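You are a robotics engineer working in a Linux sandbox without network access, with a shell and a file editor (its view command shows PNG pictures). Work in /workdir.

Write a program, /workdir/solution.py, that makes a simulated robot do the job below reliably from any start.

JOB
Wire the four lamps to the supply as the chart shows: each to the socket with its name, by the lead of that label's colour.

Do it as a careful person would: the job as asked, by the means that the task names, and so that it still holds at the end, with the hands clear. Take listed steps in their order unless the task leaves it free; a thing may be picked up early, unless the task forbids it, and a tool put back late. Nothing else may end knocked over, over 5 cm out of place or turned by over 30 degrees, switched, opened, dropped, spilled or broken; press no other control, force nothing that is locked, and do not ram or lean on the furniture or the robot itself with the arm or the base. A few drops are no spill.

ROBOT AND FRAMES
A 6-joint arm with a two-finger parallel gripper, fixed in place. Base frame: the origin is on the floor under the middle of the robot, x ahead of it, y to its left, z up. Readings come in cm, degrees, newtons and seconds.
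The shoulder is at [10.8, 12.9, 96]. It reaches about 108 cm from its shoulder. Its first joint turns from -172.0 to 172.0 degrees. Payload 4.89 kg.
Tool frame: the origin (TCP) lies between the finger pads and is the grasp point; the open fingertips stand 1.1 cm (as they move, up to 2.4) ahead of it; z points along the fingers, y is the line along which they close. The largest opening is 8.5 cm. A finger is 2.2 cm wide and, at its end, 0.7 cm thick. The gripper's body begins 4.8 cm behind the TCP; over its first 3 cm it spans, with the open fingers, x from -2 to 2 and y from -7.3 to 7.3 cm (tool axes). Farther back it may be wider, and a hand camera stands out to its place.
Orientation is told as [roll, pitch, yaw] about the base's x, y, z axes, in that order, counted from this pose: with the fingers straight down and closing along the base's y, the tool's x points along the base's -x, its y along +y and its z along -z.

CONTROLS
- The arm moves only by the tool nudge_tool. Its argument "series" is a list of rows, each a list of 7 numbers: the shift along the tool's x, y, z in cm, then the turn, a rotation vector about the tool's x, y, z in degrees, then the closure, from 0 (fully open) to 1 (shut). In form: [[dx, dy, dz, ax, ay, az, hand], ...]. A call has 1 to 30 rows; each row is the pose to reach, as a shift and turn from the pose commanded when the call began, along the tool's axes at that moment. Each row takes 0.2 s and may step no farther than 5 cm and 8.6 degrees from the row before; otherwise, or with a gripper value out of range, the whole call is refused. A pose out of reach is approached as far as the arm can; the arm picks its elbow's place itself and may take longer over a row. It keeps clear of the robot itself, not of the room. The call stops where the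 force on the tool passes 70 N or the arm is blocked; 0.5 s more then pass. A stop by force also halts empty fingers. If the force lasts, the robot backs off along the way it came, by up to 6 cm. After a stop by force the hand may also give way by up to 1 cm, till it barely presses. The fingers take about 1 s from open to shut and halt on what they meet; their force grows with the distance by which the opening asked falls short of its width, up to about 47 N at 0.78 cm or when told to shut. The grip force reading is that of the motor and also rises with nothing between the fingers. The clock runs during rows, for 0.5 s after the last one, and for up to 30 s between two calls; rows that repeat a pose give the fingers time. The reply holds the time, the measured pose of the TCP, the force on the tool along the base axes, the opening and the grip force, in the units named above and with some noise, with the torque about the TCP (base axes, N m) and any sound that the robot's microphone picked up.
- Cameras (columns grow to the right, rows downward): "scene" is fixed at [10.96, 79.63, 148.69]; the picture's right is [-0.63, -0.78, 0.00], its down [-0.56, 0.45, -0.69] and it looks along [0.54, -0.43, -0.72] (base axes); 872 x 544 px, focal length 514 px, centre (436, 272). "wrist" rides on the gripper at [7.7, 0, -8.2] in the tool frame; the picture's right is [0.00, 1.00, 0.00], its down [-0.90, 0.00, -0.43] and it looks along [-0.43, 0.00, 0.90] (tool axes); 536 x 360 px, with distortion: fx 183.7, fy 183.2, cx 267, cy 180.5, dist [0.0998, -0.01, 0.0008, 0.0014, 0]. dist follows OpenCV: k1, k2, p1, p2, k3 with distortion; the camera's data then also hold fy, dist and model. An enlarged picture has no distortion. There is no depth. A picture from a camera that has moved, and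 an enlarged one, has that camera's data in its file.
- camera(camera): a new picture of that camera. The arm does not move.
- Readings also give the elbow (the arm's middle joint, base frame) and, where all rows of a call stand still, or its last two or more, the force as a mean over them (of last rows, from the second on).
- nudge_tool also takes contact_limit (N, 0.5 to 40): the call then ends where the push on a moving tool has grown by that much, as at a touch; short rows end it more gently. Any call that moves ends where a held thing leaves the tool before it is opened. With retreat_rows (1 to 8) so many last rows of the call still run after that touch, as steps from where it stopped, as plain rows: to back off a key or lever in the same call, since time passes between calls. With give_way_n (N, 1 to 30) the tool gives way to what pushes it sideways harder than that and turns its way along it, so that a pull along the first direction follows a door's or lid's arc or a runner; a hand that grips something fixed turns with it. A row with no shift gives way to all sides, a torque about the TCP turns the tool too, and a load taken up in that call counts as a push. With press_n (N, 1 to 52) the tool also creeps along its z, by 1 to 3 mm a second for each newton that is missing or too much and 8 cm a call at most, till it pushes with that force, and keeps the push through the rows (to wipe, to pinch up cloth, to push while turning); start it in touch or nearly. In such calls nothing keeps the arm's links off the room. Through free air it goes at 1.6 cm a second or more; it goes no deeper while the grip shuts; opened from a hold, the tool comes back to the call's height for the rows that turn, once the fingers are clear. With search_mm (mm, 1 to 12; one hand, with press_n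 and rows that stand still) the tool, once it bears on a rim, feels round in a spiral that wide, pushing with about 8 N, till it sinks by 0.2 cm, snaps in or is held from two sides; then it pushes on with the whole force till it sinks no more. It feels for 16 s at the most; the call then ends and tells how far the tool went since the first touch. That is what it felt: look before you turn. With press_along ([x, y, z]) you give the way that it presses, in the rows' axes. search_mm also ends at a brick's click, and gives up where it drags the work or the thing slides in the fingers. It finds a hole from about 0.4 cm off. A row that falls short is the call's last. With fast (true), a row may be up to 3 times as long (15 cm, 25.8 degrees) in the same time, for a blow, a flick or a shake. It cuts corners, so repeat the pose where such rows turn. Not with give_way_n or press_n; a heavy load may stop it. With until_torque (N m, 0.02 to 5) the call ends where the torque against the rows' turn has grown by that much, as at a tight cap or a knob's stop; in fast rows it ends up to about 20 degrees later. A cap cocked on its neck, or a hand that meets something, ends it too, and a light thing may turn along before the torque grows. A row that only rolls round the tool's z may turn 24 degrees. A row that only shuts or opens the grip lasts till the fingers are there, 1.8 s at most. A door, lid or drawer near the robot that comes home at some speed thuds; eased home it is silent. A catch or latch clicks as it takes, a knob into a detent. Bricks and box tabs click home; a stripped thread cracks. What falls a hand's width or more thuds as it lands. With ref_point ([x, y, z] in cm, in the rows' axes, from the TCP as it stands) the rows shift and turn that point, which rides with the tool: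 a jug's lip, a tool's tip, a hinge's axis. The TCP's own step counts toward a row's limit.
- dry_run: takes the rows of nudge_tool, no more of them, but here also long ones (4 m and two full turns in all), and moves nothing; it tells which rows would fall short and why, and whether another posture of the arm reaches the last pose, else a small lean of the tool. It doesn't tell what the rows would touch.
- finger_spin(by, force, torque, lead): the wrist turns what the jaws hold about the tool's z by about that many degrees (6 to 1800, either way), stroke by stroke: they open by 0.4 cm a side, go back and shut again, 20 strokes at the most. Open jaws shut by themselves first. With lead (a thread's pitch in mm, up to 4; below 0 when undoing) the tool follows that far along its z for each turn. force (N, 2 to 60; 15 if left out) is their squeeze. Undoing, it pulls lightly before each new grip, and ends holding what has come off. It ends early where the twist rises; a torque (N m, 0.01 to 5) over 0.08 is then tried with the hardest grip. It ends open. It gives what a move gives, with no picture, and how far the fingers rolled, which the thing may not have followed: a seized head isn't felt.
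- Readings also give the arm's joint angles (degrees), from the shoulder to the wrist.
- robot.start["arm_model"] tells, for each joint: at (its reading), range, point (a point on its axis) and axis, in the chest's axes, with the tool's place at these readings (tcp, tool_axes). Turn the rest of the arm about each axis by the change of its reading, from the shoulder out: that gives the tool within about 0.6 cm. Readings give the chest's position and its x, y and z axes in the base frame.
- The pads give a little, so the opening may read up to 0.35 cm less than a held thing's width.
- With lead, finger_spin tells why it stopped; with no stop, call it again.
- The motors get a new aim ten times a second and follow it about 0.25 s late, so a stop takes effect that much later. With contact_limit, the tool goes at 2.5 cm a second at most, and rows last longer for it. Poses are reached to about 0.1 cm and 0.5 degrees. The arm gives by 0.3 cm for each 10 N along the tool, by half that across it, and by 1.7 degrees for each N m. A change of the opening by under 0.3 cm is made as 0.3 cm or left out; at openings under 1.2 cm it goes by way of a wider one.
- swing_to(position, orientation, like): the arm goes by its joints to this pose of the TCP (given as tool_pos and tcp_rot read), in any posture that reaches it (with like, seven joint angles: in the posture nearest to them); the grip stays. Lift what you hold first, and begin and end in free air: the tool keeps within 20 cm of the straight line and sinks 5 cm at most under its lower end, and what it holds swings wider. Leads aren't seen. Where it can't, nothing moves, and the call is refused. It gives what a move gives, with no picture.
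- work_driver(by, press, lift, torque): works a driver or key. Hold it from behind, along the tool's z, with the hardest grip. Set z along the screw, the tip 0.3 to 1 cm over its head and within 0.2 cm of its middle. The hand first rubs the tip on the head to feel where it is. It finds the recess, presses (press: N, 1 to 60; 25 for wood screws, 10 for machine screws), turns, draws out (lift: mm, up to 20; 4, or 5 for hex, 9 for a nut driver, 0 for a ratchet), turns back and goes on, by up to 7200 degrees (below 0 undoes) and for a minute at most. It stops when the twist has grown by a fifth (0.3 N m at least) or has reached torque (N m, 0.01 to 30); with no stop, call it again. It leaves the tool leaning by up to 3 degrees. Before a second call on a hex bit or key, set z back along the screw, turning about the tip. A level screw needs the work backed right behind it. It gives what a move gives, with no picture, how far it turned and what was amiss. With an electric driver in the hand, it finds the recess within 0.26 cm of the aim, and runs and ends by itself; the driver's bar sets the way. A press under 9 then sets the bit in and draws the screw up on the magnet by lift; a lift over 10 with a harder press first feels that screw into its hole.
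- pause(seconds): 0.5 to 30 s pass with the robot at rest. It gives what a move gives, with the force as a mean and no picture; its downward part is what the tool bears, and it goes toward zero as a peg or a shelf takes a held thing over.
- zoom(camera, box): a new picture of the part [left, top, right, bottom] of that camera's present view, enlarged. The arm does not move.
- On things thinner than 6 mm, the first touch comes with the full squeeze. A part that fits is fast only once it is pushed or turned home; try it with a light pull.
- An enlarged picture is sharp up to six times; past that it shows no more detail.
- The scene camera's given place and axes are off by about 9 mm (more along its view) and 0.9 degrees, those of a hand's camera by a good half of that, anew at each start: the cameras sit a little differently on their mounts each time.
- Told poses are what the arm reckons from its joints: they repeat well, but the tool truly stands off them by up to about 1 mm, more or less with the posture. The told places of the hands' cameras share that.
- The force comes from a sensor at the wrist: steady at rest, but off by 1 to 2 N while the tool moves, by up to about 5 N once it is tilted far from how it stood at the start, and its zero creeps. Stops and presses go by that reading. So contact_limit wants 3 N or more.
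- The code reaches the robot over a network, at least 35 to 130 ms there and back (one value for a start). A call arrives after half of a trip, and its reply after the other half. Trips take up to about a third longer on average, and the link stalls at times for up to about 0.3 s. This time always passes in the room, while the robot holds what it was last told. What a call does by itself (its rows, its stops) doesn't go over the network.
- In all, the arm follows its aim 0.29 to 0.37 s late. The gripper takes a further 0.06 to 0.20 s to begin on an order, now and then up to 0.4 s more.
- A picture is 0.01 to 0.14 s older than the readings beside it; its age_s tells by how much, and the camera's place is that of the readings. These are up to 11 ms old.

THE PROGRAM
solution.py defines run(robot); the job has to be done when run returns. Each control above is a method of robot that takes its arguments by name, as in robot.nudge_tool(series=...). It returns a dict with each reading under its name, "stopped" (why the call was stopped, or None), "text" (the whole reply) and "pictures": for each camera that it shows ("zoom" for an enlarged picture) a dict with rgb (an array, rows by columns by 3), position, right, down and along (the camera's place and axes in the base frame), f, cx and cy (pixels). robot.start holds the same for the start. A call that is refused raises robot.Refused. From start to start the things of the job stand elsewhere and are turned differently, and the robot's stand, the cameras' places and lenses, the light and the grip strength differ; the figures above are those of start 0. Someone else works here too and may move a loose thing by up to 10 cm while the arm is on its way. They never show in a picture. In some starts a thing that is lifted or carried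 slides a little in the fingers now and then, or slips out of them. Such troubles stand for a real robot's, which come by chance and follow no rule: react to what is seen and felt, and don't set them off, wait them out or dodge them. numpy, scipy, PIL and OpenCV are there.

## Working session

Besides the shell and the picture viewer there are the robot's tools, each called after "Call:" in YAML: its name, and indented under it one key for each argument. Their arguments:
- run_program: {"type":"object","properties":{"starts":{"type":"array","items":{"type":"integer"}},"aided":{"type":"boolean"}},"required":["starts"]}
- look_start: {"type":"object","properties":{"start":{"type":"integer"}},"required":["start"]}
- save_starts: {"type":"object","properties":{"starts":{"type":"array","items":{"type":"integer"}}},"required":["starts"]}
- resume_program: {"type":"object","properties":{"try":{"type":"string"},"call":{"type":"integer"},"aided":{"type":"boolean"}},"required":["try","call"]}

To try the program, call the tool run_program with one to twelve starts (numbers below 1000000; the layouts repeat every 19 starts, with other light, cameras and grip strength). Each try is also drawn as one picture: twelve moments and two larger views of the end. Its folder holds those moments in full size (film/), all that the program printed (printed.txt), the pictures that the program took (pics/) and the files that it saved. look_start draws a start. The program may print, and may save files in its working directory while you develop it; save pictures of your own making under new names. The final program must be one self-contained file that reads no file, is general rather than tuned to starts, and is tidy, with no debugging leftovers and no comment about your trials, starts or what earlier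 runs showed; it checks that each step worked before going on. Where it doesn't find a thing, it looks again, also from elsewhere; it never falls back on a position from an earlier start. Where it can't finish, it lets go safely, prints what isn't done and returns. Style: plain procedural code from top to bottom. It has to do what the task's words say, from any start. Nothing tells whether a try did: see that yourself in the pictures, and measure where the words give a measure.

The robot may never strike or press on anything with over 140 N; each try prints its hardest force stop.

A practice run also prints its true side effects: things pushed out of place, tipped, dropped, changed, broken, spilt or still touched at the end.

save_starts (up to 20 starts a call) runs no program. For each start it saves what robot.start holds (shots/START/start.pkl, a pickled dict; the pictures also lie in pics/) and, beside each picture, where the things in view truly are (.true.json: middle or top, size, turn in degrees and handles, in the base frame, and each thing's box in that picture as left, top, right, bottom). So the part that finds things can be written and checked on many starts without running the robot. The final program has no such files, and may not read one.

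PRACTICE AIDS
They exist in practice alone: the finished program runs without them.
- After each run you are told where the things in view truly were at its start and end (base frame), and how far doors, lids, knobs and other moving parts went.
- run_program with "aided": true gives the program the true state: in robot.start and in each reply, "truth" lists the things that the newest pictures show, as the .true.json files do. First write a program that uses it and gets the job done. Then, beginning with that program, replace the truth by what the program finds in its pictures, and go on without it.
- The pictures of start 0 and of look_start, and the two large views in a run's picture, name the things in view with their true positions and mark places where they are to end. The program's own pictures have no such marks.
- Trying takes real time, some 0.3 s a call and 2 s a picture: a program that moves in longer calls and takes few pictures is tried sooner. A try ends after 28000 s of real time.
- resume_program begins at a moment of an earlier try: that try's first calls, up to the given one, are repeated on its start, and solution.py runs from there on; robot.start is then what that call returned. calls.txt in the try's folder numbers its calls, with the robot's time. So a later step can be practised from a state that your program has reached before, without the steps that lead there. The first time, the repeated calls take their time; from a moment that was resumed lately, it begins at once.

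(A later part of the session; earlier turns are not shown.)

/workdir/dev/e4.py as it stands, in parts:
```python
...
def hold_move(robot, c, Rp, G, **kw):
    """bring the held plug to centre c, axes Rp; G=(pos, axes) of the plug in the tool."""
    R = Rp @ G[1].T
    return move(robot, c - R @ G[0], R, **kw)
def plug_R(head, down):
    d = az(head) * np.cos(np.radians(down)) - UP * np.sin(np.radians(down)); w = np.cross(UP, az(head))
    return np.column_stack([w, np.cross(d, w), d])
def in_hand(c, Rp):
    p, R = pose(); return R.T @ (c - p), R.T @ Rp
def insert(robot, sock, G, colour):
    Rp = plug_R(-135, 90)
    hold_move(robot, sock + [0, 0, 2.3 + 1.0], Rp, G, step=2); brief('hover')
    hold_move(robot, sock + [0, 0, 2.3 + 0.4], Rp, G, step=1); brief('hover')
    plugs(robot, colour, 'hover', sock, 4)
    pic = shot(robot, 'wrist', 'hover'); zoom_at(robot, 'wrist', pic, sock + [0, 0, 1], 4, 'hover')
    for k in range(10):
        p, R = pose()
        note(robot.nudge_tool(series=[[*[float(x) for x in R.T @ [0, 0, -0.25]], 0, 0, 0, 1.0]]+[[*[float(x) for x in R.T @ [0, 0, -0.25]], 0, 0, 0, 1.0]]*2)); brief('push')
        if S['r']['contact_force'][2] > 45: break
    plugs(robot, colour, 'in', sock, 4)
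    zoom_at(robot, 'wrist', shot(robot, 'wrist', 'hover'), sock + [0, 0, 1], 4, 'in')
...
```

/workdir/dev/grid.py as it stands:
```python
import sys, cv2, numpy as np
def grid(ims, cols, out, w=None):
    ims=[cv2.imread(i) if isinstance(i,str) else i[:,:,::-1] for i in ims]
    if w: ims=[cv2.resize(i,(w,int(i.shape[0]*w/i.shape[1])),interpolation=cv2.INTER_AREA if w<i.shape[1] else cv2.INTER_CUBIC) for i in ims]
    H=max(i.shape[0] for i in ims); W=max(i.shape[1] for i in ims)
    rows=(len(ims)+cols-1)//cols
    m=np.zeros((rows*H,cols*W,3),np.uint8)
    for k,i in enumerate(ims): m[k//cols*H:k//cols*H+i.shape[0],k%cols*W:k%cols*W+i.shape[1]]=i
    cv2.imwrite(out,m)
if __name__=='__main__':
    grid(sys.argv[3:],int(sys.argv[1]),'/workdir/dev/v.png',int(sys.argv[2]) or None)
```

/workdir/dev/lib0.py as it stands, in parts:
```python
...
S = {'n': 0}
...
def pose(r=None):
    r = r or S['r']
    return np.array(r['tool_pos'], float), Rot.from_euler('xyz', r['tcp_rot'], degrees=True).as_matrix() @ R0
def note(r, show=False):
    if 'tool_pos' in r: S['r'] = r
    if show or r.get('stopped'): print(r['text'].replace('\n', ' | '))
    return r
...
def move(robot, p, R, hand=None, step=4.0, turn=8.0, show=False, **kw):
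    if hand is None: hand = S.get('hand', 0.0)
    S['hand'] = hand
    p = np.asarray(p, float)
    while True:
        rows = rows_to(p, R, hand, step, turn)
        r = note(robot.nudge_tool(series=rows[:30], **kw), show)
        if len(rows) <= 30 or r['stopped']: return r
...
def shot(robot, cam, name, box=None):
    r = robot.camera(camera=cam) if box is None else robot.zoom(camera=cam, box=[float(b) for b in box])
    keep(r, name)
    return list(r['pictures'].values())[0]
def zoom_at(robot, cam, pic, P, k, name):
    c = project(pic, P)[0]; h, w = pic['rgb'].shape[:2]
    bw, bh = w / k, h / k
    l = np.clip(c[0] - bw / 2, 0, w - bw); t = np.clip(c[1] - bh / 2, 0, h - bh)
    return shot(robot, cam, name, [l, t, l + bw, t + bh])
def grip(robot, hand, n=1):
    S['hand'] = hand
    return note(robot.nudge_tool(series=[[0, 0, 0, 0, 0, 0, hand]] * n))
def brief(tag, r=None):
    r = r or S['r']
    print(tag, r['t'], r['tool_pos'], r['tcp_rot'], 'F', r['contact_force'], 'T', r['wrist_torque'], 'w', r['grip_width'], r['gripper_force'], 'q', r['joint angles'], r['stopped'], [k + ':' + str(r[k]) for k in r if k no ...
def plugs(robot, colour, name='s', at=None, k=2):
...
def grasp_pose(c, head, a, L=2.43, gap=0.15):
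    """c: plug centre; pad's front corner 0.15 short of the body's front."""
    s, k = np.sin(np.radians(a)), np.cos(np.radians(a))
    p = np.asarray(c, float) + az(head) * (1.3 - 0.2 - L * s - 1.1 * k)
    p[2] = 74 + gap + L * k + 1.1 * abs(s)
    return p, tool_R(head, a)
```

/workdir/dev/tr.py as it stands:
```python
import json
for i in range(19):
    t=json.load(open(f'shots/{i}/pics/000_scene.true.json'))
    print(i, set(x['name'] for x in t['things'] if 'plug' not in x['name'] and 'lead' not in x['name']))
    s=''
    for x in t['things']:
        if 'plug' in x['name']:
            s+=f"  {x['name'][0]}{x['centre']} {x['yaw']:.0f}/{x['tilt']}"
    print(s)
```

View /workdir/dev/v.png

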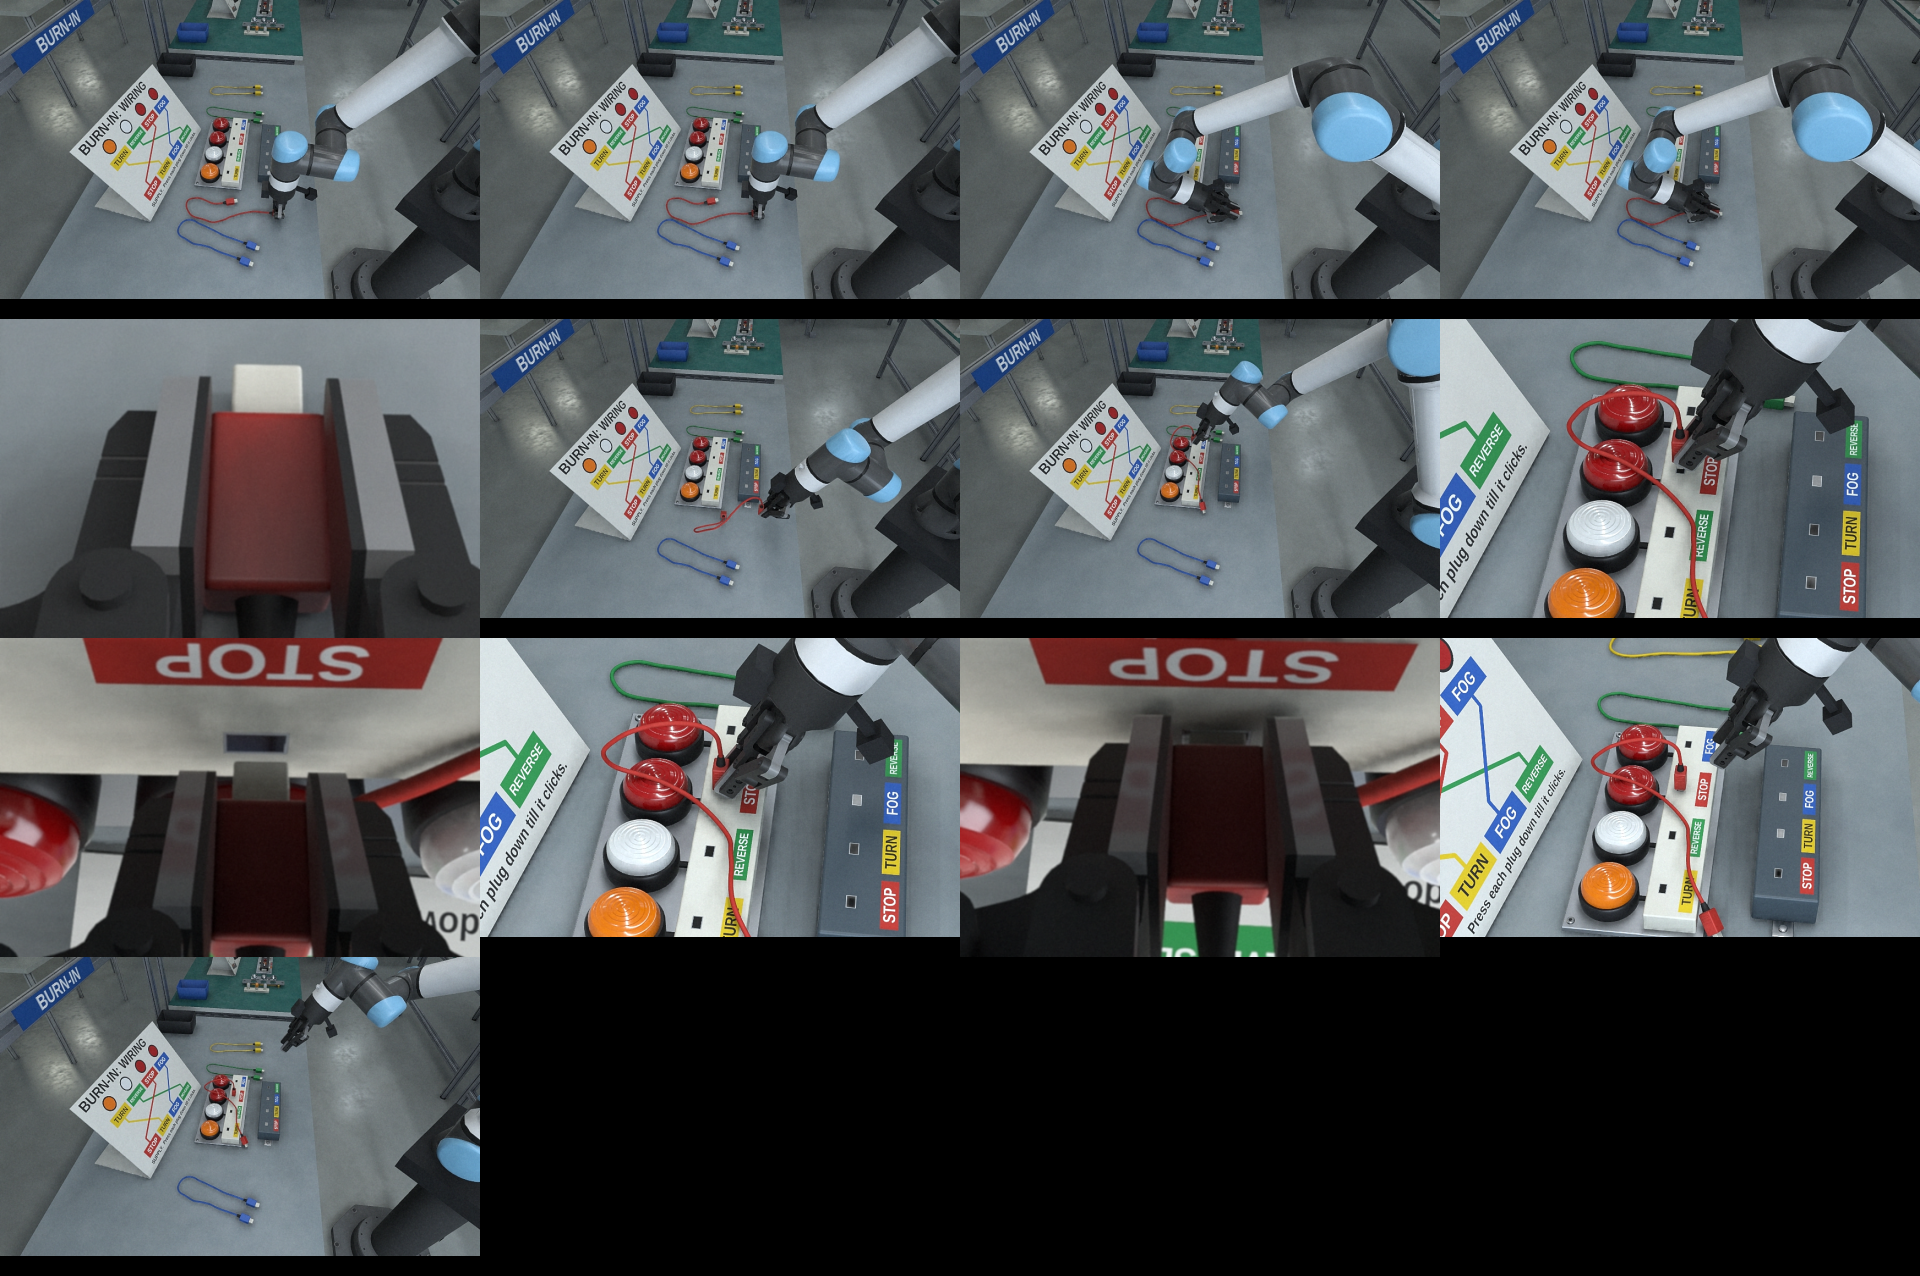

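```bash
cd /workdir; sed -n 28,48p runs/006_start0/calls.txt | tr '\n' ';'; cat > dev/e5.py <<'E'
def run(robot):
    note(robot.start); print(robot.start['text'])
    for k in range(9):
        p, R = pose()
        r = note(robot.nudge_tool(series=[[*[float(x) for x in R.T @ [0, 0, -0.25]], 0, 0, 0, 1.0]]*3)); brief('push')
        if r['contact_force'][2] > 58: break
    print(r['text'])
    S['scene'] = list(robot.camera(camera='scene')['pictures'].values())[0]
    plugs(robot, 'red')
    for k in range(18):
        p, R = pose()
        r = note(robot.nudge_tool(series=[[*[float(x) for x in R.T @ [0, 0, 0.4]], 0, 0, 0, 1.0]]*3)); brief('pull')
        if r['tool_pos'][2] > 81.3: break
    plugs(robot, 'red')
E
cat dev/lib0.py dev/e5.py > solution.py
```

```text
28 34.6 s camera;29 34.7 s zoom;30 36.0 s nudge_tool;31 37.4 s nudge_tool;32 38.7 s nudge_tool;33 40.0 s nudge_tool;34 41.3 s nudge_tool;35 42.7 s nudge_tool;36 44.0 s nudge_tool;37 45.3 s nudge_tool;38 46.6 s nudge_tool;39 48.0 s nudge_tool;40 48.1 s zoom;41 48.2 s camera;42 48.4 s zoom;43 49.3 s nudge_tool;44 51.9 s nudge_tool;45 53.6 s nudge_tool;46 53.8 s zoom;47 55.5 s nudge_tool;48 55.6 s camera;
```

Call:
resume_program:
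  try: "runs/006_start0"
  call: 39
  aided: true

```text
start 0: the program ran to its end; ended at 70 s after 19 calls; force stops 0; side effects: bi red plug supply is still touched; picture: runs/007_start0/film.png
truly, at the start (base frame, cm): blue test lead middle [44.8, 64.2, 74.3]; blue plug middle [32.5, 60.3, 74.7], turned -62.0 degrees; blue plug middle [34.8, 56.1, 74.7], turned -62.0 degrees; red test lead middle [58.2, 64.2, 74.3]; red plug middle [47.3, 58.2, 74.7], turned -36.0 degrees; red plug middle [51.2, 55.4, 74.7], turned -36.0 degrees; green test lead middle [85.2, 26.1, 74.3]; green plug middle [73.8, 20.1, 74.7], turned -51.0 degrees; green plug middle [76.8, 16.3, 74.7], turned -51.0 degrees; yellow test lead middle [97.7, 15.3, 74.3]; yellow plug middle [87.8, 7.1, 74.7], turned -40.0 degrees; yellow plug middle [91.5, 4.1, 74.7], turned -40.0 degrees
truly, at the end (base frame, cm): blue test lead middle [44.8, 64.2, 74.3]; blue plug middle [32.5, 60.3, 74.7], turned -62.0 degrees; blue plug middle [34.8, 56.1, 74.7], turned -62.0 degrees; red test lead middle [68.0, 40.4, 80.6]; red plug middle [69.2, 35.5, 80.3], turned -45.0 degrees; red plug middle [52.0, 44.6, 75.9], turned -69.0 degrees; green test lead middle [85.2, 26.1, 74.3]; green plug middle [73.8, 20.1, 74.7], turned -51.0 degrees; yellow test lead middle [97.7, 15.3, 74.3]; yellow plug middle [91.5, 4.1, 74.7], turned -40.0 degrees; wiring chart middle [79.4, 63.1, 87.3], turned -54.0 degrees
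 34.21, 80.1]
tcp_rot: [-0.1, -31.4, 45.7]
contact_force: [-7.1, -2.9, 58.7]
mean force: [-6.79, -2.92, 58.42]
wrist_torque: [0.15, 0.27, -0.1]
grip_width: 1.8
gripper_force: 46.8
joint angles: [12.2, 39.5, 0.0, 107.0, 173.4, 73.4, -29.4]
elbow: [32.31, 6.4, 128.81]
joints allow a turn about the tool's z of: [200.0, -140.0]
chest position: [-0.12, -0.05, 96.0]
chest axes: [[1.0, 0.0, 0.0015], [0.0, 1.0, 0.0007], [-0.0015, -0.0007, 1.0]]
    s [([69.3, 35.3, 79.1], -45.0, 1), ([52.0, 44.6, 75.9], -69.0, 53)]
pull 57.6 [68.18, 34.21, 80.1] [-0.1, -31.3, 45.7] F [-5.3, -2.7, 50.8] T [0.18, 0.21, -0.05] w 1.8 46.9 q [12.2, 39.5, 0.0, 106.9, 173.3, 73.4, -29.4] None ['mean force:[-5.31, -2.7, 50.73]']
pull 58.9 [68.18, 34.21, 80.11] [-0.1, -31.2, 45.7] F [-4.1, -2.9, 42.6] T [0.21, 0.12, -0.02] w 1.8 46.7 q [12.2, 39.4, 0.0, 106.9, 173.1, 73.5, -29.4] None ['mean force:[-3.92, -2.66, 42.75]']
pull 60.2 [68.19, 34.21, 80.11] [0.0, -31.0, 45.6] F [-2.6, -2.8, 34.5] T [0.21, 0.06, -0.01] w 1.8 47.1 q [12.2, 39.4, 0.0, 106.8, 172.9, 73.5, -29.5] None ['mean force:[-2.44, -2.62, 34.59]']
pull 61.6 [68.19, 34.22, 80.11] [0.0, -30.9, 45.6] F [-1.2, -2.8, 26.4] T [0.2, 0.0, 0.02] w 1.8 46.6 q [12.3, 39.3, 0.0, 106.8, 172.6, 73.6, -29.5] None ['mean force:[-1.05, -2.57, 26.36]']
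pull 62.9 [68.2, 34.23, 80.12] [0.0, -30.7, 45.6] F [0.1, -2.6, 17.9] T [0.17, -0.02, 0.03] w 1.8 46.7 q [12.3, 39.2, 0.0, 106.7, 172.3, 73.7, -29.5] None ['mean force:[0.08, -2.53, 18.22]']
pull 64.2 [68.21, 34.24, 80.12] [0.0, -30.4, 45.6] F [1.4, -2.4, 9.7] T [0.14, -0.05, 0.02] w 1.8 46.4 q [12.4, 39.2, 0.0, 106.6, 171.9, 73.9, -29.5] None ['mean force:[1.47, -2.34, 9.95]']
pull 65.6 [68.22, 34.25, 80.13] [0.0, -30.1, 45.5] F [3.4, -1.8, 2.1] T [0.05, -0.02, -0.01] w 1.8 46.8 q [12.5, 39.1, 0.0, 106.4, 171.4, 74.1, -29.4] None ['mean force:[3.3, -1.86, 2.12]']
pull 66.9 [68.23, 34.26, 80.14] [0.1, -29.7, 45.4] F [5.3, -1.6, -6.0] T [0.01, -0.01, -0.03] w 1.8 46.2 q [12.5, 39.0, 0.0, 106.2, 170.8, 74.3, -29.3] None ['mean force:[5.19, -1.49, -5.52]']
pull 68.2 [68.16, 34.33, 80.92] [0.3, -29.9, 45.5] F [-0.1, -0.9, 1.1] T [0.01, 0.08, 0.01] w 1.8 46.6 q [12.5, 38.1, 0.0, 106.3, 170.1, 74.0, -29.4] None ['mean force:[0.65, -1.13, 0.17]']
pull 69.5 [68.17, 34.32, 81.34] [0.3, -29.9, 45.5] F [0.2, -0.9, 0.2] T [0.06, 0.06, 0.01] w 1.8 46.5 q [12.5, 37.6, 0.0, 106.3, 169.6, 74.0, -29.4] None ['mean force:[0.4, -0.98, 0.49]']
    s [([69.2, 35.5, 80.3], -45.0, 1), ([52.0, 44.6, 75.9], -69.0, 53)]
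```

```bash
cd /workdir; cut -c1-220 $(ls -d runs/* | tail -1)/printed.txt | head -60
```

```text
t: 48.0
tool_pos: [68.2, 34.22, 80.11]
tcp_rot: [0.0, -30.8, 45.6]
contact_force: [-1.9, -2.6, 28.3]
mean force: [-1.82, -2.77, 28.09]
wrist_torque: [0.11, 0.07, -0.03]
grip_width: 1.8
gripper_force: 46.7
joint angles: [12.3, 39.3, 0.0, 106.7, 172.4, 73.7, -29.4]
elbow: [32.21, 6.39, 128.91]
joints allow a turn about the tool's z of: [200.0, -140.0]
chest position: [-0.05, -0.03, 96.0]
chest axes: [[1.0, 0.0, 0.0007], [0.0, 1.0, 0.0003], [-0.0007, -0.0003, 1.0]]
push 49.3 [68.19, 34.22, 80.11] [0.0, -30.8, 45.6] F [-2.4, -2.7, 32.4] T [0.12, 0.1, -0.02] w 1.8 46.8 q [12.3, 39.3, 0.0, 106.7, 172.5, 73.7, -29.4] None ['mean force:[-2.38, -2.73, 32.27]']
push 50.6 [68.19, 34.22, 80.11] [0.0, -30.9, 45.6] F [-3.2, -2.8, 38.6] T [0.13, 0.17, -0.05] w 1.8 46.8 q [12.3, 39.4, 0.0, 106.8, 172.7, 73.6, -29.4] None ['mean force:[-3.31, -2.79, 38.29]']
push 52.0 [68.19, 34.22, 80.11] [-0.1, -31.0, 45.6] F [-3.8, -2.6, 42.7] T [0.12, 0.22, -0.03] w 1.8 46.3 q [12.3, 39.4, 0.0, 106.8, 172.8, 73.6, -29.4] None ['mean force:[-3.94, -2.75, 42.47]']
push 53.3 [68.18, 34.21, 80.1] [-0.1, -31.1, 45.7] F [-5.0, -2.9, 48.7] T [0.14, 0.23, -0.04] w 1.8 47.0 q [12.2, 39.5, 0.0, 106.9, 173.0, 73.5, -29.4] None ['mean force:[-5.0, -2.83, 48.37]']
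push 54.6 [68.18, 34.21, 80.1] [-0.1, -31.3, 45.7] F [-5.8, -2.9, 52.7] T [0.14, 0.23, -0.06] w 1.8 46.8 q [12.2, 39.5, 0.0, 106.9, 173.2, 73.5, -29.4] None ['mean force:[-5.73, -2.83, 52.68]']
push 56.0 [68.17, 34.21, 80.1] [-0.1, -31.4, 45.7] F [-7.1, -2.9, 58.7] T [0.15, 0.27, -0.1] w 1.8 46.8 q [12.2, 39.5, 0.0, 107.0, 173.4, 73.4, -29.4] None ['mean force:[-6.79, -2.92, 58.42]']
t: 56.0
tool_pos: [68.17, 34.21, 80.1]
tcp_rot: [-0.1, -31.4, 45.7]
contact_force: [-7.1, -2.9, 58.7]
mean force: [-6.79, -2.92, 58.42]
wrist_torque: [0.15, 0.27, -0.1]
grip_width: 1.8
gripper_force: 46.8
joint angles: [12.2, 39.5, 0.0, 107.0, 173.4, 73.4, -29.4]
elbow: [32.31, 6.4, 128.81]
joints allow a turn about the tool's z of: [200.0, -140.0]
chest position: [-0.12, -0.05, 96.0]
chest axes: [[1.0, 0.0, 0.0015], [0.0, 1.0, 0.0007], [-0.0015, -0.0007, 1.0]]
    s [([69.3, 35.3, 79.1], -45.0, 1), ([52.0, 44.6, 75.9], -69.0, 53)]
pull 57.6 [68.18, 34.21, 80.1] [-0.1, -31.3, 45.7] F [-5.3, -2.7, 50.8] T [0.18, 0.21, -0.05] w 1.8 46.9 q [12.2, 39.5, 0.0, 106.9, 173.3, 73.4, -29.4] None ['mean force:[-5.31, -2.7, 50.73]']
pull 58.9 [68.18, 34.21, 80.11] [-0.1, -31.2, 45.7] F [-4.1, -2.9, 42.6] T [0.21, 0.12, -0.02] w 1.8 46.7 q [12.2, 39.4, 0.0, 106.9, 173.1, 73.5, -29.4] None ['mean force:[-3.92, -2.66, 42.75]']
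pull 60.2 [68.19, 34.21, 80.11] [0.0, -31.0, 45.6] F [-2.6, -2.8, 34.5] T [0.21, 0.06, -0.01] w 1.8 47.1 q [12.2, 39.4, 0.0, 106.8, 172.9, 73.5, -29.5] None ['mean force:[-2.44, -2.62, 34.59]']
pull 61.6 [68.19, 34.22, 80.11] [0.0, -30.9, 45.6] F [-1.2, -2.8, 26.4] T [0.2, 0.0, 0.02] w 1.8 46.6 q [12.3, 39.3, 0.0, 106.8, 172.6, 73.6, -29.5] None ['mean force:[-1.05, -2.57, 26.36]']
pull 62.9 [68.2, 34.23, 80.12] [0.0, -30.7, 45.6] F [0.1, -2.6, 17.9] T [0.17, -0.02, 0.03] w 1.8 46.7 q [12.3, 39.2, 0.0, 106.7, 172.3, 73.7, -29.5] None ['mean force:[0.08, -2.53, 18.22]']
pull 64.2 [68.21, 34.24, 80.12] [0.0, -30.4, 45.6] F [1.4, -2.4, 9.7] T [0.14, -0.05, 0.02] w 1.8 46.4 q [12.4, 39.2, 0.0, 106.6, 171.9, 73.9, -29.5] None ['mean force:[1.47, -2.34, 9.95]']
pull 65.6 [68.22, 34.25, 80.13] [0.0, -30.1, 45.5] F [3.4, -1.8, 2.1] T [0.05, -0.02, -0.01] w 1.8 46.8 q [12.5, 39.1, 0.0, 106.4, 171.4, 74.1, -29.4] None ['mean force:[3.3, -1.86, 2.12]']
pull 66.9 [68.23, 34.26, 80.14] [0.1, -29.7, 45.4] F [5.3, -1.6, -6.0] T [0.01, -0.01, -0.03] w 1.8 46.2 q [12.5, 39.0, 0.0, 106.2, 170.8, 74.3, -29.3] None ['mean force:[5.19, -1.49, -5.52]']
pull 68.2 [68.16, 34.33, 80.92] [0.3, -29.9, 45.5] F [-0.1, -0.9, 1.1] T [0.01, 0.08, 0.01] w 1.8 46.6 q [12.5, 38.1, 0.0, 106.3, 170.1, 74.0, -29.4] None ['mean force:[0.65, -1.13, 0.17]']
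pull 69.5 [68.17, 34.32, 81.34] [0.3, -29.9, 45.5] F [0.2, -0.9, 0.2] T [0.06, 0.06, 0.01] w 1.8 46.5 q [12.5, 37.6, 0.0, 106.3, 169.6, 74.0, -29.4] None ['mean force:[0.4, -0.98, 0.49]']
    s [([69.2, 35.5, 80.3], -45.0, 1), ([52.0, 44.6, 75.9], -69.0, 53)]
```

```bash
cd /workdir; sed -n 8,20p runs/006_start0/calls.txt | tr '\n' ';'; python3 - <<'E'
s=open('dev/e4.py').read()
i=s.index('def run(robot)')
s=s[:i]+'''def run(robot):
    note(robot.start); S['hand'] = 0.73
    S['scene'] = list(robot.camera(camera='scene')['pictures'].values())[0]
    c = np.array([38.2, 43.95, 74.7])
    p, R = grasp_pose(c + 0.1 * V, -135, 60); move(robot, p, R)
    grip(robot, 1.0); brief('regrasp'); t = plugs(robot, 'red')
    t = min(t, key=lambda t: np.linalg.norm(t['centre'] - c))
    pic = shot(robot, 'wrist', 'held'); zoom_at(robot, 'wrist', pic, c, 4, 'held')
    G = in_hand(np.array(t['centre']), plug_R(-135, 0)); print(G)
    hold_move(robot, c + [0, 0, 5], plug_R(-135, 0), G, step=2)
    hold_move(robot, c + [0, 0, 12], plug_R(-135, 90), G, step=2); plugs(robot, 'red')
    sock = lam + 4 * U - [0, 0, 0.25]
    hold_move(robot, sock + [0, 0, 9], plug_R(-135, 90), G, step=2); plugs(robot, 'red')
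    insert(robot, sock, G, 'red')
    for k in range(18):
        p, R = pose()
        r = note(robot.nudge_tool(series=[[*[float(x) for x in R.T @ [0, 0, 0.4]], 0, 0, 0, 1.0]]*3)); brief('pull')
        if r['tool_pos'][2] > 81.3: break
'''
s=s.replace("for k in range(10):","for k in range(16):").replace("'contact_force'][2] > 45","'contact_force'][2] > 40")
open('dev/e6.py','w').write(s)
E
cat dev/lib0.py dev/e6.py > solution.py
```

```text
8 14.8 s camera;9 16.1 s nudge_tool;10 16.2 s camera;11 17.5 s nudge_tool;12 18.6 s nudge_tool;13 19.9 s nudge_tool;14 21.0 s nudge_tool;15 21.1 s camera;16 22.7 s nudge_tool;17 22.8 s camera;18 23.0 s camera;19 23.1 s zoom;20 24.5 s nudge_tool;
```

Call:
resume_program:
  try: "runs/006_start0"
  call: 15
  aided: true

```text
start 0: the program ran to its end; ended at 67 s after 42 calls; force stops 0; side effects: bi red plug supply is still touched; picture: runs/008_start0/film.png
truly, at the start (base frame, cm): blue test lead middle [44.8, 64.2, 74.3]; blue plug middle [32.5, 60.3, 74.7], turned -62.0 degrees; blue plug middle [34.8, 56.1, 74.7], turned -62.0 degrees; red test lead middle [58.2, 64.2, 74.3]; red plug middle [47.3, 58.2, 74.7], turned -36.0 degrees; red plug middle [51.2, 55.4, 74.7], turned -36.0 degrees; green test lead middle [85.2, 26.1, 74.3]; green plug middle [73.8, 20.1, 74.7], turned -51.0 degrees; green plug middle [76.8, 16.3, 74.7], turned -51.0 degrees; yellow test lead middle [97.7, 15.3, 74.3]; yellow plug middle [87.8, 7.1, 74.7], turned -40.0 degrees; yellow plug middle [91.5, 4.1, 74.7], turned -40.0 degrees
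truly, at the end (base frame, cm): blue test lead middle [44.8, 64.2, 74.3]; blue plug middle [32.5, 60.3, 74.7], turned -62.0 degrees; blue plug middle [34.8, 56.1, 74.7], turned -62.0 degrees; red test lead middle [67.3, 41.5, 80.3]; red plug middle [69.3, 35.4, 80.2], turned -45.0 degrees; red plug middle [51.0, 46.2, 76.0], turned -59.0 degrees; green test lead middle [85.2, 26.1, 74.3]; green plug middle [73.8, 20.1, 74.7], turned -51.0 degrees; yellow test lead middle [97.7, 15.3, 74.3]; yellow plug middle [91.5, 4.1, 74.7], turned -40.0 degrees; wiring chart middle [79.4, 63.1, 87.3], turned -54.0 degrees
07] w 1.8 47.3 q [12.5, 38.9, 0.0, 106.6, 171.9, 74.4, -28.6] None ['mean force:[-5.14, -5.53, 29.29]']
push 52.0 [68.22, 34.24, 80.42] [-0.1, -30.5, 44.9] F [-5.7, -5.2, 33.8] T [0.29, 0.14, 0.07] w 1.8 46.8 q [12.5, 38.9, 0.0, 106.6, 172.1, 74.3, -28.6] None ['mean force:[-5.93, -5.33, 33.53]']
push 53.3 [68.21, 34.24, 80.41] [-0.3, -30.9, 45.0] F [-6.8, -5.5, 39.7] T [0.34, 0.0, 0.08] w 1.8 46.8 q [12.5, 39.0, 0.0, 106.8, 172.7, 74.2, -28.7] None ['mean force:[-6.83, -5.42, 39.7]']
push 54.6 [68.21, 34.23, 80.39] [-0.3, -31.3, 45.1] F [-5.3, -3.3, 43.3] T [0.4, -0.05, 0.08] w 1.8 47.4 q [12.4, 39.1, 0.0, 107.0, 173.3, 74.0, -28.7] None ['mean force:[-5.18, -3.1, 43.36]']
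    in [([69.3, 35.4, 78.7], -45.0, 0), ([51.0, 46.2, 76.0], -59.0, 53)]
pull 56.4 [68.21, 34.23, 80.39] [-0.3, -31.2, 45.1] F [-5.9, -5.2, 35.9] T [0.43, -0.14, 0.1] w 1.8 46.7 q [12.4, 39.1, 0.0, 107.0, 173.2, 74.1, -28.7] None ['mean force:[-6.07, -5.25, 36.19]']
pull 57.7 [68.22, 34.25, 80.4] [-0.3, -30.8, 45.0] F [-4.1, -4.7, 28.1] T [0.34, -0.11, 0.09] w 1.8 47.3 q [12.5, 39.0, 0.0, 106.8, 172.6, 74.3, -28.6] None ['mean force:[-4.22, -4.62, 28.34]']
pull 59.0 [68.24, 34.27, 80.42] [-0.3, -30.5, 45.0] F [-3.4, -4.6, 21.8] T [0.23, -0.05, 0.07] w 1.8 46.8 q [12.6, 38.9, 0.0, 106.6, 172.0, 74.5, -28.6] None ['mean force:[-3.4, -4.6, 21.97]']
pull 60.4 [68.25, 34.29, 80.43] [-0.3, -30.0, 44.9] F [-1.5, -4.3, 13.8] T [0.13, -0.04, 0.05] w 1.8 46.9 q [12.7, 38.8, 0.0, 106.4, 171.3, 74.8, -28.6] None ['mean force:[-1.39, -4.3, 13.93]']
pull 61.7 [68.24, 34.27, 80.42] [-0.3, -29.8, 44.9] F [2.7, -2.0, 5.7] T [0.05, -0.01, 0.04] w 1.8 46.9 q [12.8, 38.7, 0.0, 106.3, 171.0, 74.9, -28.5] None ['mean force:[2.57, -1.88, 5.74]']
pull 63.0 [68.25, 34.28, 80.44] [-0.2, -29.4, 44.8] F [4.6, -1.8, -2.4] T [-0.02, 0.01, 0.03] w 1.8 46.2 q [12.8, 38.6, 0.0, 106.1, 170.4, 75.2, -28.5] None ['mean force:[4.47, -1.6, -1.95]']
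pull 64.3 [68.27, 34.3, 80.46] [-0.2, -29.0, 44.7] F [6.2, -1.2, -9.9] T [-0.09, 0.03, 0.01] w 1.8 47.0 q [12.9, 38.5, 0.0, 105.9, 169.8, 75.3, -28.5] None ['mean force:[6.44, -1.2, -9.64]']
pull 65.7 [68.27, 34.31, 81.27] [-0.2, -29.3, 44.8] F [3.8, -1.9, -0.9] T [-0.04, -0.02, -0.01] w 1.8 46.5 q [12.9, 37.7, 0.0, 106.0, 169.3, 75.2, -28.5] None ['mean force:[5.39, -1.4, -7.64]', 'heard:pop']
pull 67.0 [68.23, 34.32, 81.93] [0.0, -29.4, 44.8] F [0.5, -0.9, 0.6] T [0.06, 0.1, 0.04] w 1.8 46.5 q [12.8, 36.9, 0.0, 106.0, 168.4, 74.9, -28.6] None ['mean force:[0.35, -1.03, 0.51]']
```

```bash
cd /workdir; d=$(ls -d runs/* | tail -1); cut -c1-290 $d/printed.txt | sed 's/q \[[^]]*\]//' | head -40;  python3 dev/grid.py 3 536 $d/pics/*zoom.png
```

```text
regrasp 23.8 [39.38, 45.18, 76.32] [0.3, 60.2, 45.5] F [0.3, 0.9, 0.7] T [-0.02, 0.05, 0.02] w 1.8 47.0  None ['mean force:[0.35, 0.72, 0.6]']
    s [([38.2, 44.0, 74.7], -44.0, 90)]
(array([-0.57647538,  0.00276501,  2.25319074]), array([[ 0.00433686,  0.86776545,  0.49695504],
       [-0.99998787,  0.00260214,  0.004183  ],
       [ 0.00233672, -0.49696715,  0.86776621]]))
    s [([38.2, 43.9, 86.6], -45.0, 1), ([48.6, 47.9, 75.5], 46.0, 57)]
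    s [([69.2, 35.6, 86.4], -45.0, 1), ([51.1, 46.3, 75.9], -46.0, 51)]
hover 34.6 [68.1, 34.34, 82.48] [-0.4, -30.1, 45.5] F [0.1, -0.5, 0.9] T [-0.02, 0.07, 0.01] w 1.8 47.0  None []
hover 35.6 [68.17, 34.3, 81.8] [-0.4, -29.5, 45.5] F [0.3, -0.9, 0.3] T [0.07, 0.07, 0.05] w 1.8 46.7  None []
    hover [([69.3, 35.4, 80.0], -45.0, 1), ([51.1, 46.3, 75.9], -46.0, 51)]
push 37.3 [68.18, 34.3, 81.6] [-0.4, -29.6, 45.5] F [-0.2, -0.6, 1.1] T [-0.01, 0.06, 0.0] w 1.8 46.0  None ['mean force:[-0.11, -0.61, 1.15]']
push 38.6 [68.21, 34.29, 81.38] [-0.5, -29.7, 45.5] F [1.3, 0.0, 3.3] T [0.02, 0.09, 0.03] w 1.8 47.1  None ['mean force:[1.0, -0.07, 2.89]']
push 40.0 [68.19, 34.29, 81.2] [-0.5, -29.7, 45.5] F [1.0, -1.1, 4.0] T [0.12, 0.1, 0.1] w 1.8 46.7  None ['mean force:[0.77, -0.97, 4.08]']
push 41.3 [68.21, 34.28, 81.03] [-0.5, -29.8, 45.6] F [-0.7, -1.2, 6.7] T [0.13, 0.0, 0.05] w 1.8 47.1  None ['mean force:[-0.58, -1.18, 6.6]']
push 42.6 [68.21, 34.25, 80.95] [-0.1, -29.8, 44.9] F [-0.8, -0.8, 9.2] T [0.17, -0.01, 0.07] w 1.8 46.8  None ['mean force:[-1.14, -1.11, 9.64]']
push 44.0 [68.22, 34.25, 80.91] [-0.2, -29.9, 44.9] F [-0.4, -3.0, 13.0] T [0.24, -0.09, 0.06] w 1.8 46.9  None ['mean force:[-1.07, -2.38, 12.85]']
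push 45.3 [68.22, 34.27, 80.49] [-0.2, -29.8, 44.9] F [0.8, -2.3, 10.5] T [0.14, -0.01, 0.05] w 1.8 46.9  None ['mean force:[-0.02, -1.63, 11.55]', 'heard:snap']
push 46.6 [68.22, 34.26, 80.45] [0.0, -29.9, 44.9] F [-1.7, -1.5, 13.8] T [0.22, 0.03, 0.08] w 1.8 46.5  None ['mean force:[-1.59, -1.33, 13.68]']
push 47.9 [68.21, 34.25, 80.45] [-0.1, -30.1, 44.8] F [-3.3, -4.9, 19.6] T [0.23, 0.03, 0.05] w 1.8 46.6  None ['mean force:[-3.32, -5.04, 19.54]']
push 49.3 [68.21, 34.25, 80.44] [-0.1, -30.3, 44.8] F [-4.3, -5.5, 23.4] T [0.3, 0.04, 0.06] w 1.8 46.8  None ['mean force:[-4.3, -5.41, 23.43]']
push 50.6 [68.22, 34.24, 80.43] [-0.1, -30.4, 44.8] F [-4.9, -5.3, 29.4] T [0.32, 0.08, 0.07] w 1.8 47.3  None ['mean force:[-5.14, -5.53, 29.29]']
push 52.0 [68.22, 34.24, 80.42] [-0.1, -30.5, 44.9] F [-5.7, -5.2, 33.8] T [0.29, 0.14, 0.07] w 1.8 46.8  None ['mean force:[-5.93, -5.33, 33.53]']
push 53.3 [68.21, 34.24, 80.41] [-0.3, -30.9, 45.0] F [-6.8, -5.5, 39.7] T [0.34, 0.0, 0.08] w 1.8 46.8  None ['mean force:[-6.83, -5.42, 39.7]']
push 54.6 [68.21, 34.23, 80.39] [-0.3, -31.3, 45.1] F [-5.3, -3.3, 43.3] T [0.4, -0.05, 0.08] w 1.8 47.4  None ['mean force:[-5.18, -3.1, 43.36]']
    in [([69.3, 35.4, 78.7], -45.0, 0), ([51.0, 46.2, 76.0], -59.0, 53)]
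pull 56.4 [68.21, 34.23, 80.39] [-0.3, -31.2, 45.1] F [-5.9, -5.2, 35.9] T [0.43, -0.14, 0.1] w 1.8 46.7  None ['mean force:[-6.07, -5.25, 36.19]']
pull 57.7 [68.22, 34.25, 80.4] [-0.3, -30.8, 45.0] F [-4.1, -4.7, 28.1] T [0.34, -0.11, 0.09] w 1.8 47.3  None ['mean force:[-4.22, -4.62, 28.34]']
pull 59.0 [68.24, 34.27, 80.42] [-0.3, -30.5, 45.0] F [-3.4, -4.6, 21.8] T [0.23, -0.05, 0.07] w 1.8 46.8  None ['mean force:[-3.4, -4.6, 21.97]']
pull 60.4 [68.25, 34.29, 80.43] [-0.3, -30.0, 44.9] F [-1.5, -4.3, 13.8] T [0.13, -0.04, 0.05] w 1.8 46.9  None ['mean force:[-1.39, -4.3, 13.93]']
pull 61.7 [68.24, 34.27, 80.42] [-0.3, -29.8, 44.9] F [2.7, -2.0, 5.7] T [0.05, -0.01, 0.04] w 1.8 46.9  None ['mean force:[2.57, -1.88, 5.74]']
pull 63.0 [68.25, 34.28, 80.44] [-0.2, -29.4, 44.8] F [4.6, -1.8, -2.4] T [-0.02, 0.01, 0.03] w 1.8 46.2  None ['mean force:[4.47, -1.6, -1.95]']
pull 64.3 [68.27, 34.3, 80.46] [-0.2, -29.0, 44.7] F [6.2, -1.2, -9.9] T [-0.09, 0.03, 0.01] w 1.8 47.0  None ['mean force:[6.44, -1.2, -9.64]']
pull 65.7 [68.27, 34.31, 81.27] [-0.2, -29.3, 44.8] F [3.8, -1.9, -0.9] T [-0.04, -0.02, -0.01] w 1.8 46.5  None ['mean force:[5.39, -1.4, -7.64]', 'heard:pop']
pull 67.0 [68.23, 34.32, 81.93] [0.0, -29.4, 44.8] F [0.5, -0.9, 0.6] T [0.06, 0.1, 0.04] w 1.8 46.5  None ['mean force:[0.35, -1.03, 0.51]']
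```

View /workdir/dev/v.png

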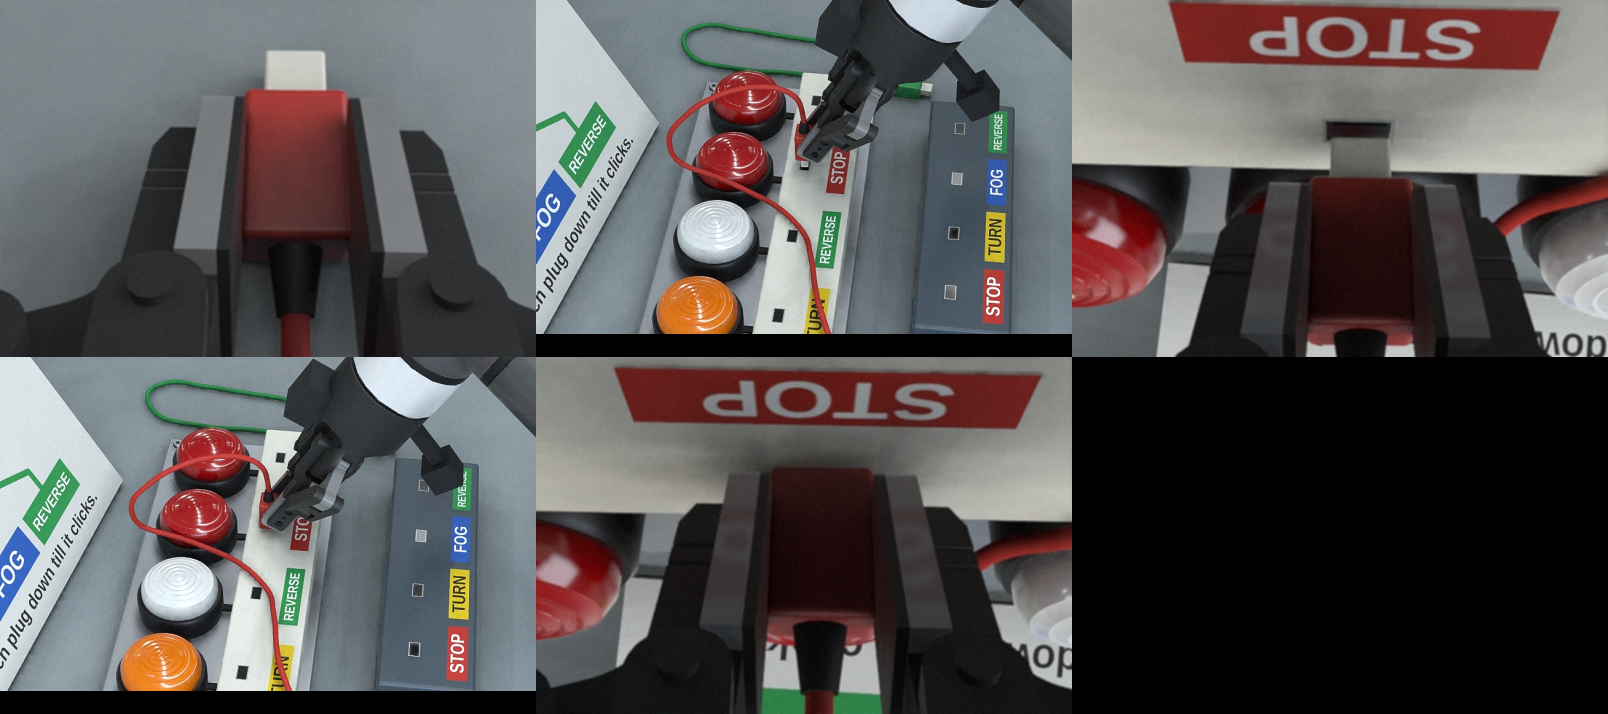

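Call:
save_starts:
  starts: [19,20,21,22,23,24,25,26,27,28,29,30,31,32,33,34,35,36,37]

```text
shots/19: start.pkl, pics/000_scene.true.json, pics/000_wrist.true.json
shots/20: start.pkl, pics/000_scene.true.json, pics/000_wrist.true.json
shots/21: start.pkl, pics/000_scene.true.json, pics/000_wrist.true.json
shots/22: start.pkl, pics/000_scene.true.json, pics/000_wrist.true.json
shots/23: start.pkl, pics/000_scene.true.json, pics/000_wrist.true.json
shots/24: start.pkl, pics/000_scene.true.json, pics/000_wrist.true.json
shots/25: start.pkl, pics/000_scene.true.json, pics/000_wrist.true.json
shots/26: start.pkl, pics/000_scene.true.json, pics/000_wrist.true.json
shots/27: start.pkl, pics/000_scene.true.json, pics/000_wrist.true.json
shots/28: start.pkl, pics/000_scene.true.json, pics/000_wrist.true.json
shots/29: start.pkl, pics/000_scene.true.json, pics/000_wrist.true.json
shots/30: start.pkl, pics/000_scene.true.json, pics/000_wrist.true.json
shots/31: start.pkl, pics/000_scene.true.json, pics/000_wrist.true.json
shots/32: start.pkl, pics/000_scene.true.json, pics/000_wrist.true.json
shots/33: start.pkl, pics/000_scene.true.json, pics/000_wrist.true.json
shots/34: start.pkl, pics/000_scene.true.json, pics/000_wrist.true.json
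shots/35: start.pkl, pics/000_scene.true.json, pics/000_wrist.true.json
shots/36: start.pkl, pics/000_scene.true.json, pics/000_wrist.true.json
shots/37: start.pkl, pics/000_scene.true.json, pics/000_wrist.true.json
```

```bash
cd /workdir; cat > dev/t.py <<'E'
import sys,json; sys.path.insert(0,'dev')
from lib0 import *
from grid import grid
ims=[]
for cam in ('scene','wrist'):
  st={}
  for i in range(38):
    s=pickle.load(open(f'shots/{i}/start.pkl','rb')); p=s['pictures'][cam]
    f=p['rgb'].astype(float)
    if cam=='wrist': ims.append(p['rgb'])
    a=f[...,0]-(f[...,1]+f[...,2])/2; b=(f[...,1]-f[...,2])*.866
    hue=np.degrees(np.arctan2(b,a)); sat=np.hypot(a,b)/(f.max(-1)+15)
    for t in json.load(open(f'shots/{i}/pics/000_{cam}.true.json'))['things']:
        if 'plug' in t['name']:
            l,tp,r,bt=t['box']; l=max(l,0); tp=max(tp,0)
            m=sat[tp:bt,l:r]; 
            if m.size<50: continue
            k=m>np.percentile(m,85); 
            if np.median(m[k])<.25: continue
            st.setdefault(t['name'],[]).append((np.median(hue[tp:bt,l:r][k]),np.median(m[k]),np.median(f.max(-1)[tp:bt,l:r][k])))
            k=m<np.percentile(m,40); c=np.median(f[tp:bt,l:r][k],0)
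            st.setdefault('bg',[]).append((c[0]/c[1],c[2]/c[1],c[1]))
  for k,v in st.items(): print(cam,k,len(v),np.round(np.percentile(v,[0,5,50,95,100],axis=0).T,2).tolist())
grid(ims[:30],6,'dev/v.png',320)
E
python3 dev/t.py
```

```text
scene blue plug 76 [[-140.38, -139.74, -138.32, -136.68, -134.92], [0.47, 0.48, 0.55, 0.59, 0.61], [40.0, 50.75, 115.0, 180.75, 187.0]]
scene bg 304 [[0.84, 0.88, 0.95, 1.0, 1.03], [0.86, 0.94, 1.01, 1.07, 1.1], [70.0, 86.65, 104.0, 130.85, 150.5]]
scene red plug 76 [[0.0, 0.0, 1.86, 2.97, 3.27], [0.51, 0.54, 0.6, 0.66, 0.66], [52.0, 54.75, 154.5, 182.75, 192.0]]
scene green plug 76 [[130.89, 132.39, 136.69, 141.94, 143.07], [0.39, 0.41, 0.48, 0.52, 0.53], [39.5, 51.5, 91.0, 139.25, 144.0]]
scene yellow plug 76 [[47.32, 48.79, 51.28, 54.12, 55.8], [0.57, 0.6, 0.67, 0.71, 0.72], [67.0, 97.62, 177.0, 212.25, 214.0]]Traceback (most recent call last):
  File "/workdir/dev/t.py", line 15, in <module>
    l,tp,r,bt=t['box']; l=max(l,0); tp=max(tp,0)
              ~^^^^^^^
KeyError: 'box'
```

View /workdir/dev/v.png

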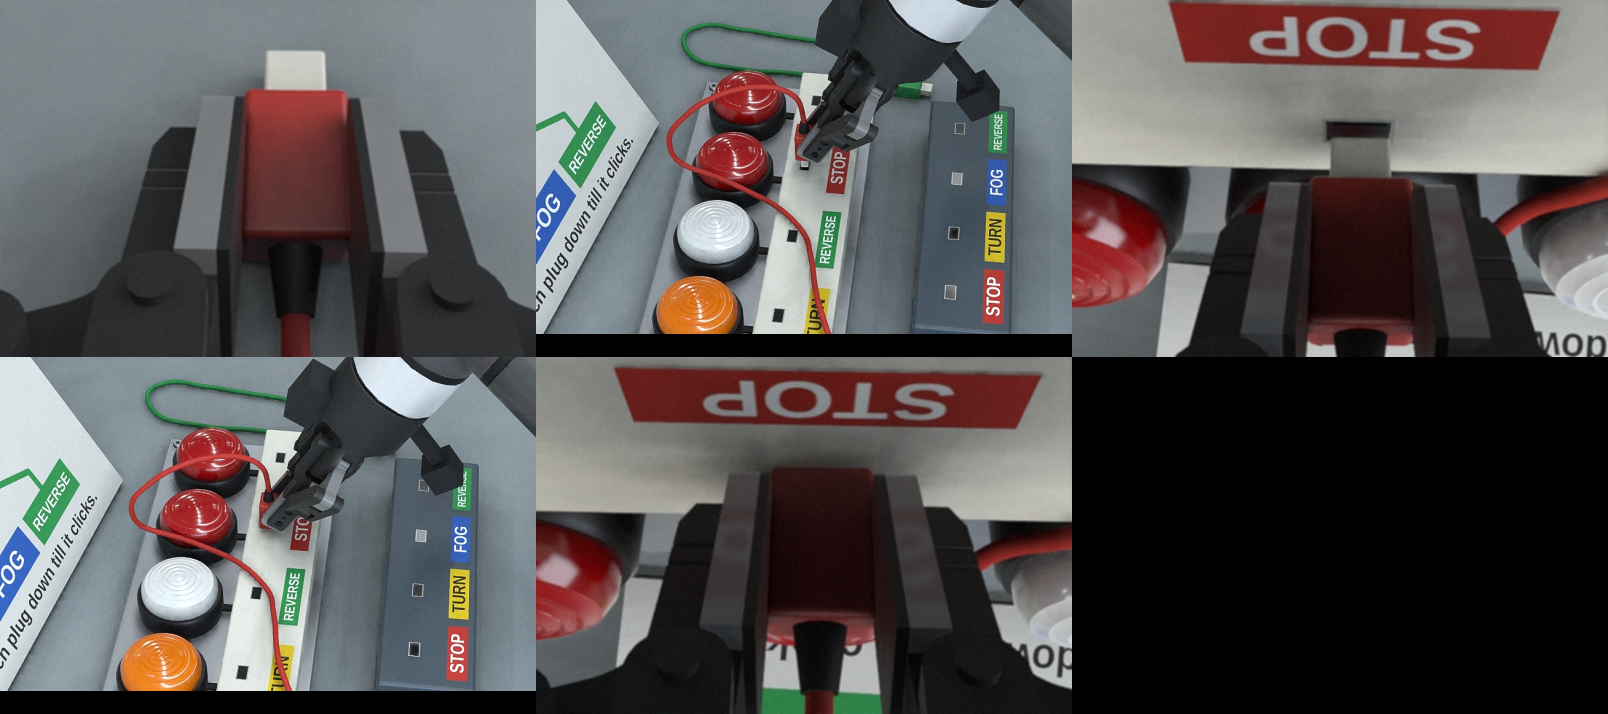

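```bash
cd /workdir; sed -i "s/if 'plug' in t\['name'\]:/if 'plug' in t['name'] and 'box' in t:/" dev/t.py; python3 dev/t.py | tail -5; python3 dev/tr.py >/dev/null; python3 - <<'E'
import json,pickle
for i in (0,19,1,20):
    s=pickle.load(open(f'/workdir/shots/{i}/start.pkl','rb'))
    print(i,s['tool_pos'],s['pictures']['scene']['position'],[x['centre'] for x in json.load(open(f'/workdir/shots/{i}/pics/000_scene.true.json'))['things'] if 'plug' in x['name']][:4])
E
```

```text
wrist green plug 67 [[129.64, 131.29, 135.46, 139.35, 140.31], [0.31, 0.4, 0.46, 0.49, 0.51], [72.5, 76.7, 112.0, 139.25, 142.0]]
wrist bg 225 [[0.75, 0.88, 0.95, 1.01, 1.09], [0.74, 0.91, 1.0, 1.06, 1.09], [61.5, 81.0, 101.0, 122.0, 175.0]]
wrist yellow plug 56 [[47.14, 48.91, 51.24, 52.87, 53.74], [0.48, 0.58, 0.65, 0.68, 0.7], [52.0, 109.62, 161.5, 208.0, 213.0]]
wrist blue plug 46 [[-142.69, -139.48, -138.91, -137.33, 132.15], [0.25, 0.41, 0.54, 0.57, 0.58], [54.0, 129.25, 160.0, 182.75, 184.0]]
wrist red plug 56 [[0.0, 0.54, 2.4, 3.2, 3.51], [0.42, 0.54, 0.61, 0.64, 0.65], [52.0, 131.75, 160.0, 186.25, 188.0]]
0 [62.41, -6.84, 100.35] [ 10.96  79.63 148.69] [[32.5, 60.3, 74.7], [34.8, 56.1, 74.7], [47.3, 58.2, 74.7], [51.2, 55.4, 74.7]]
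19 [62.88, -7.59, 102.82] [ -1.46  53.02 152.6 ] [[32.5, 60.3, 74.7], [34.8, 56.1, 74.7], [47.3, 58.2, 74.7], [51.2, 55.4, 74.7]]
1 [29.57, 36.74, 99.36] [  2.29  74.68 160.2 ] [[22.5, 69.8, 74.7], [25.0, 65.7, 74.7], [33.4, 65.5, 74.7], [36.5, 61.9, 74.7]]
20 [54.58, 23.44, 106.53] [ -7.9   85.88 145.43] [[22.6, 69.8, 74.7], [25.0, 65.7, 74.7], [33.4, 65.5, 74.7], [36.5, 61.9, 74.7]]
```

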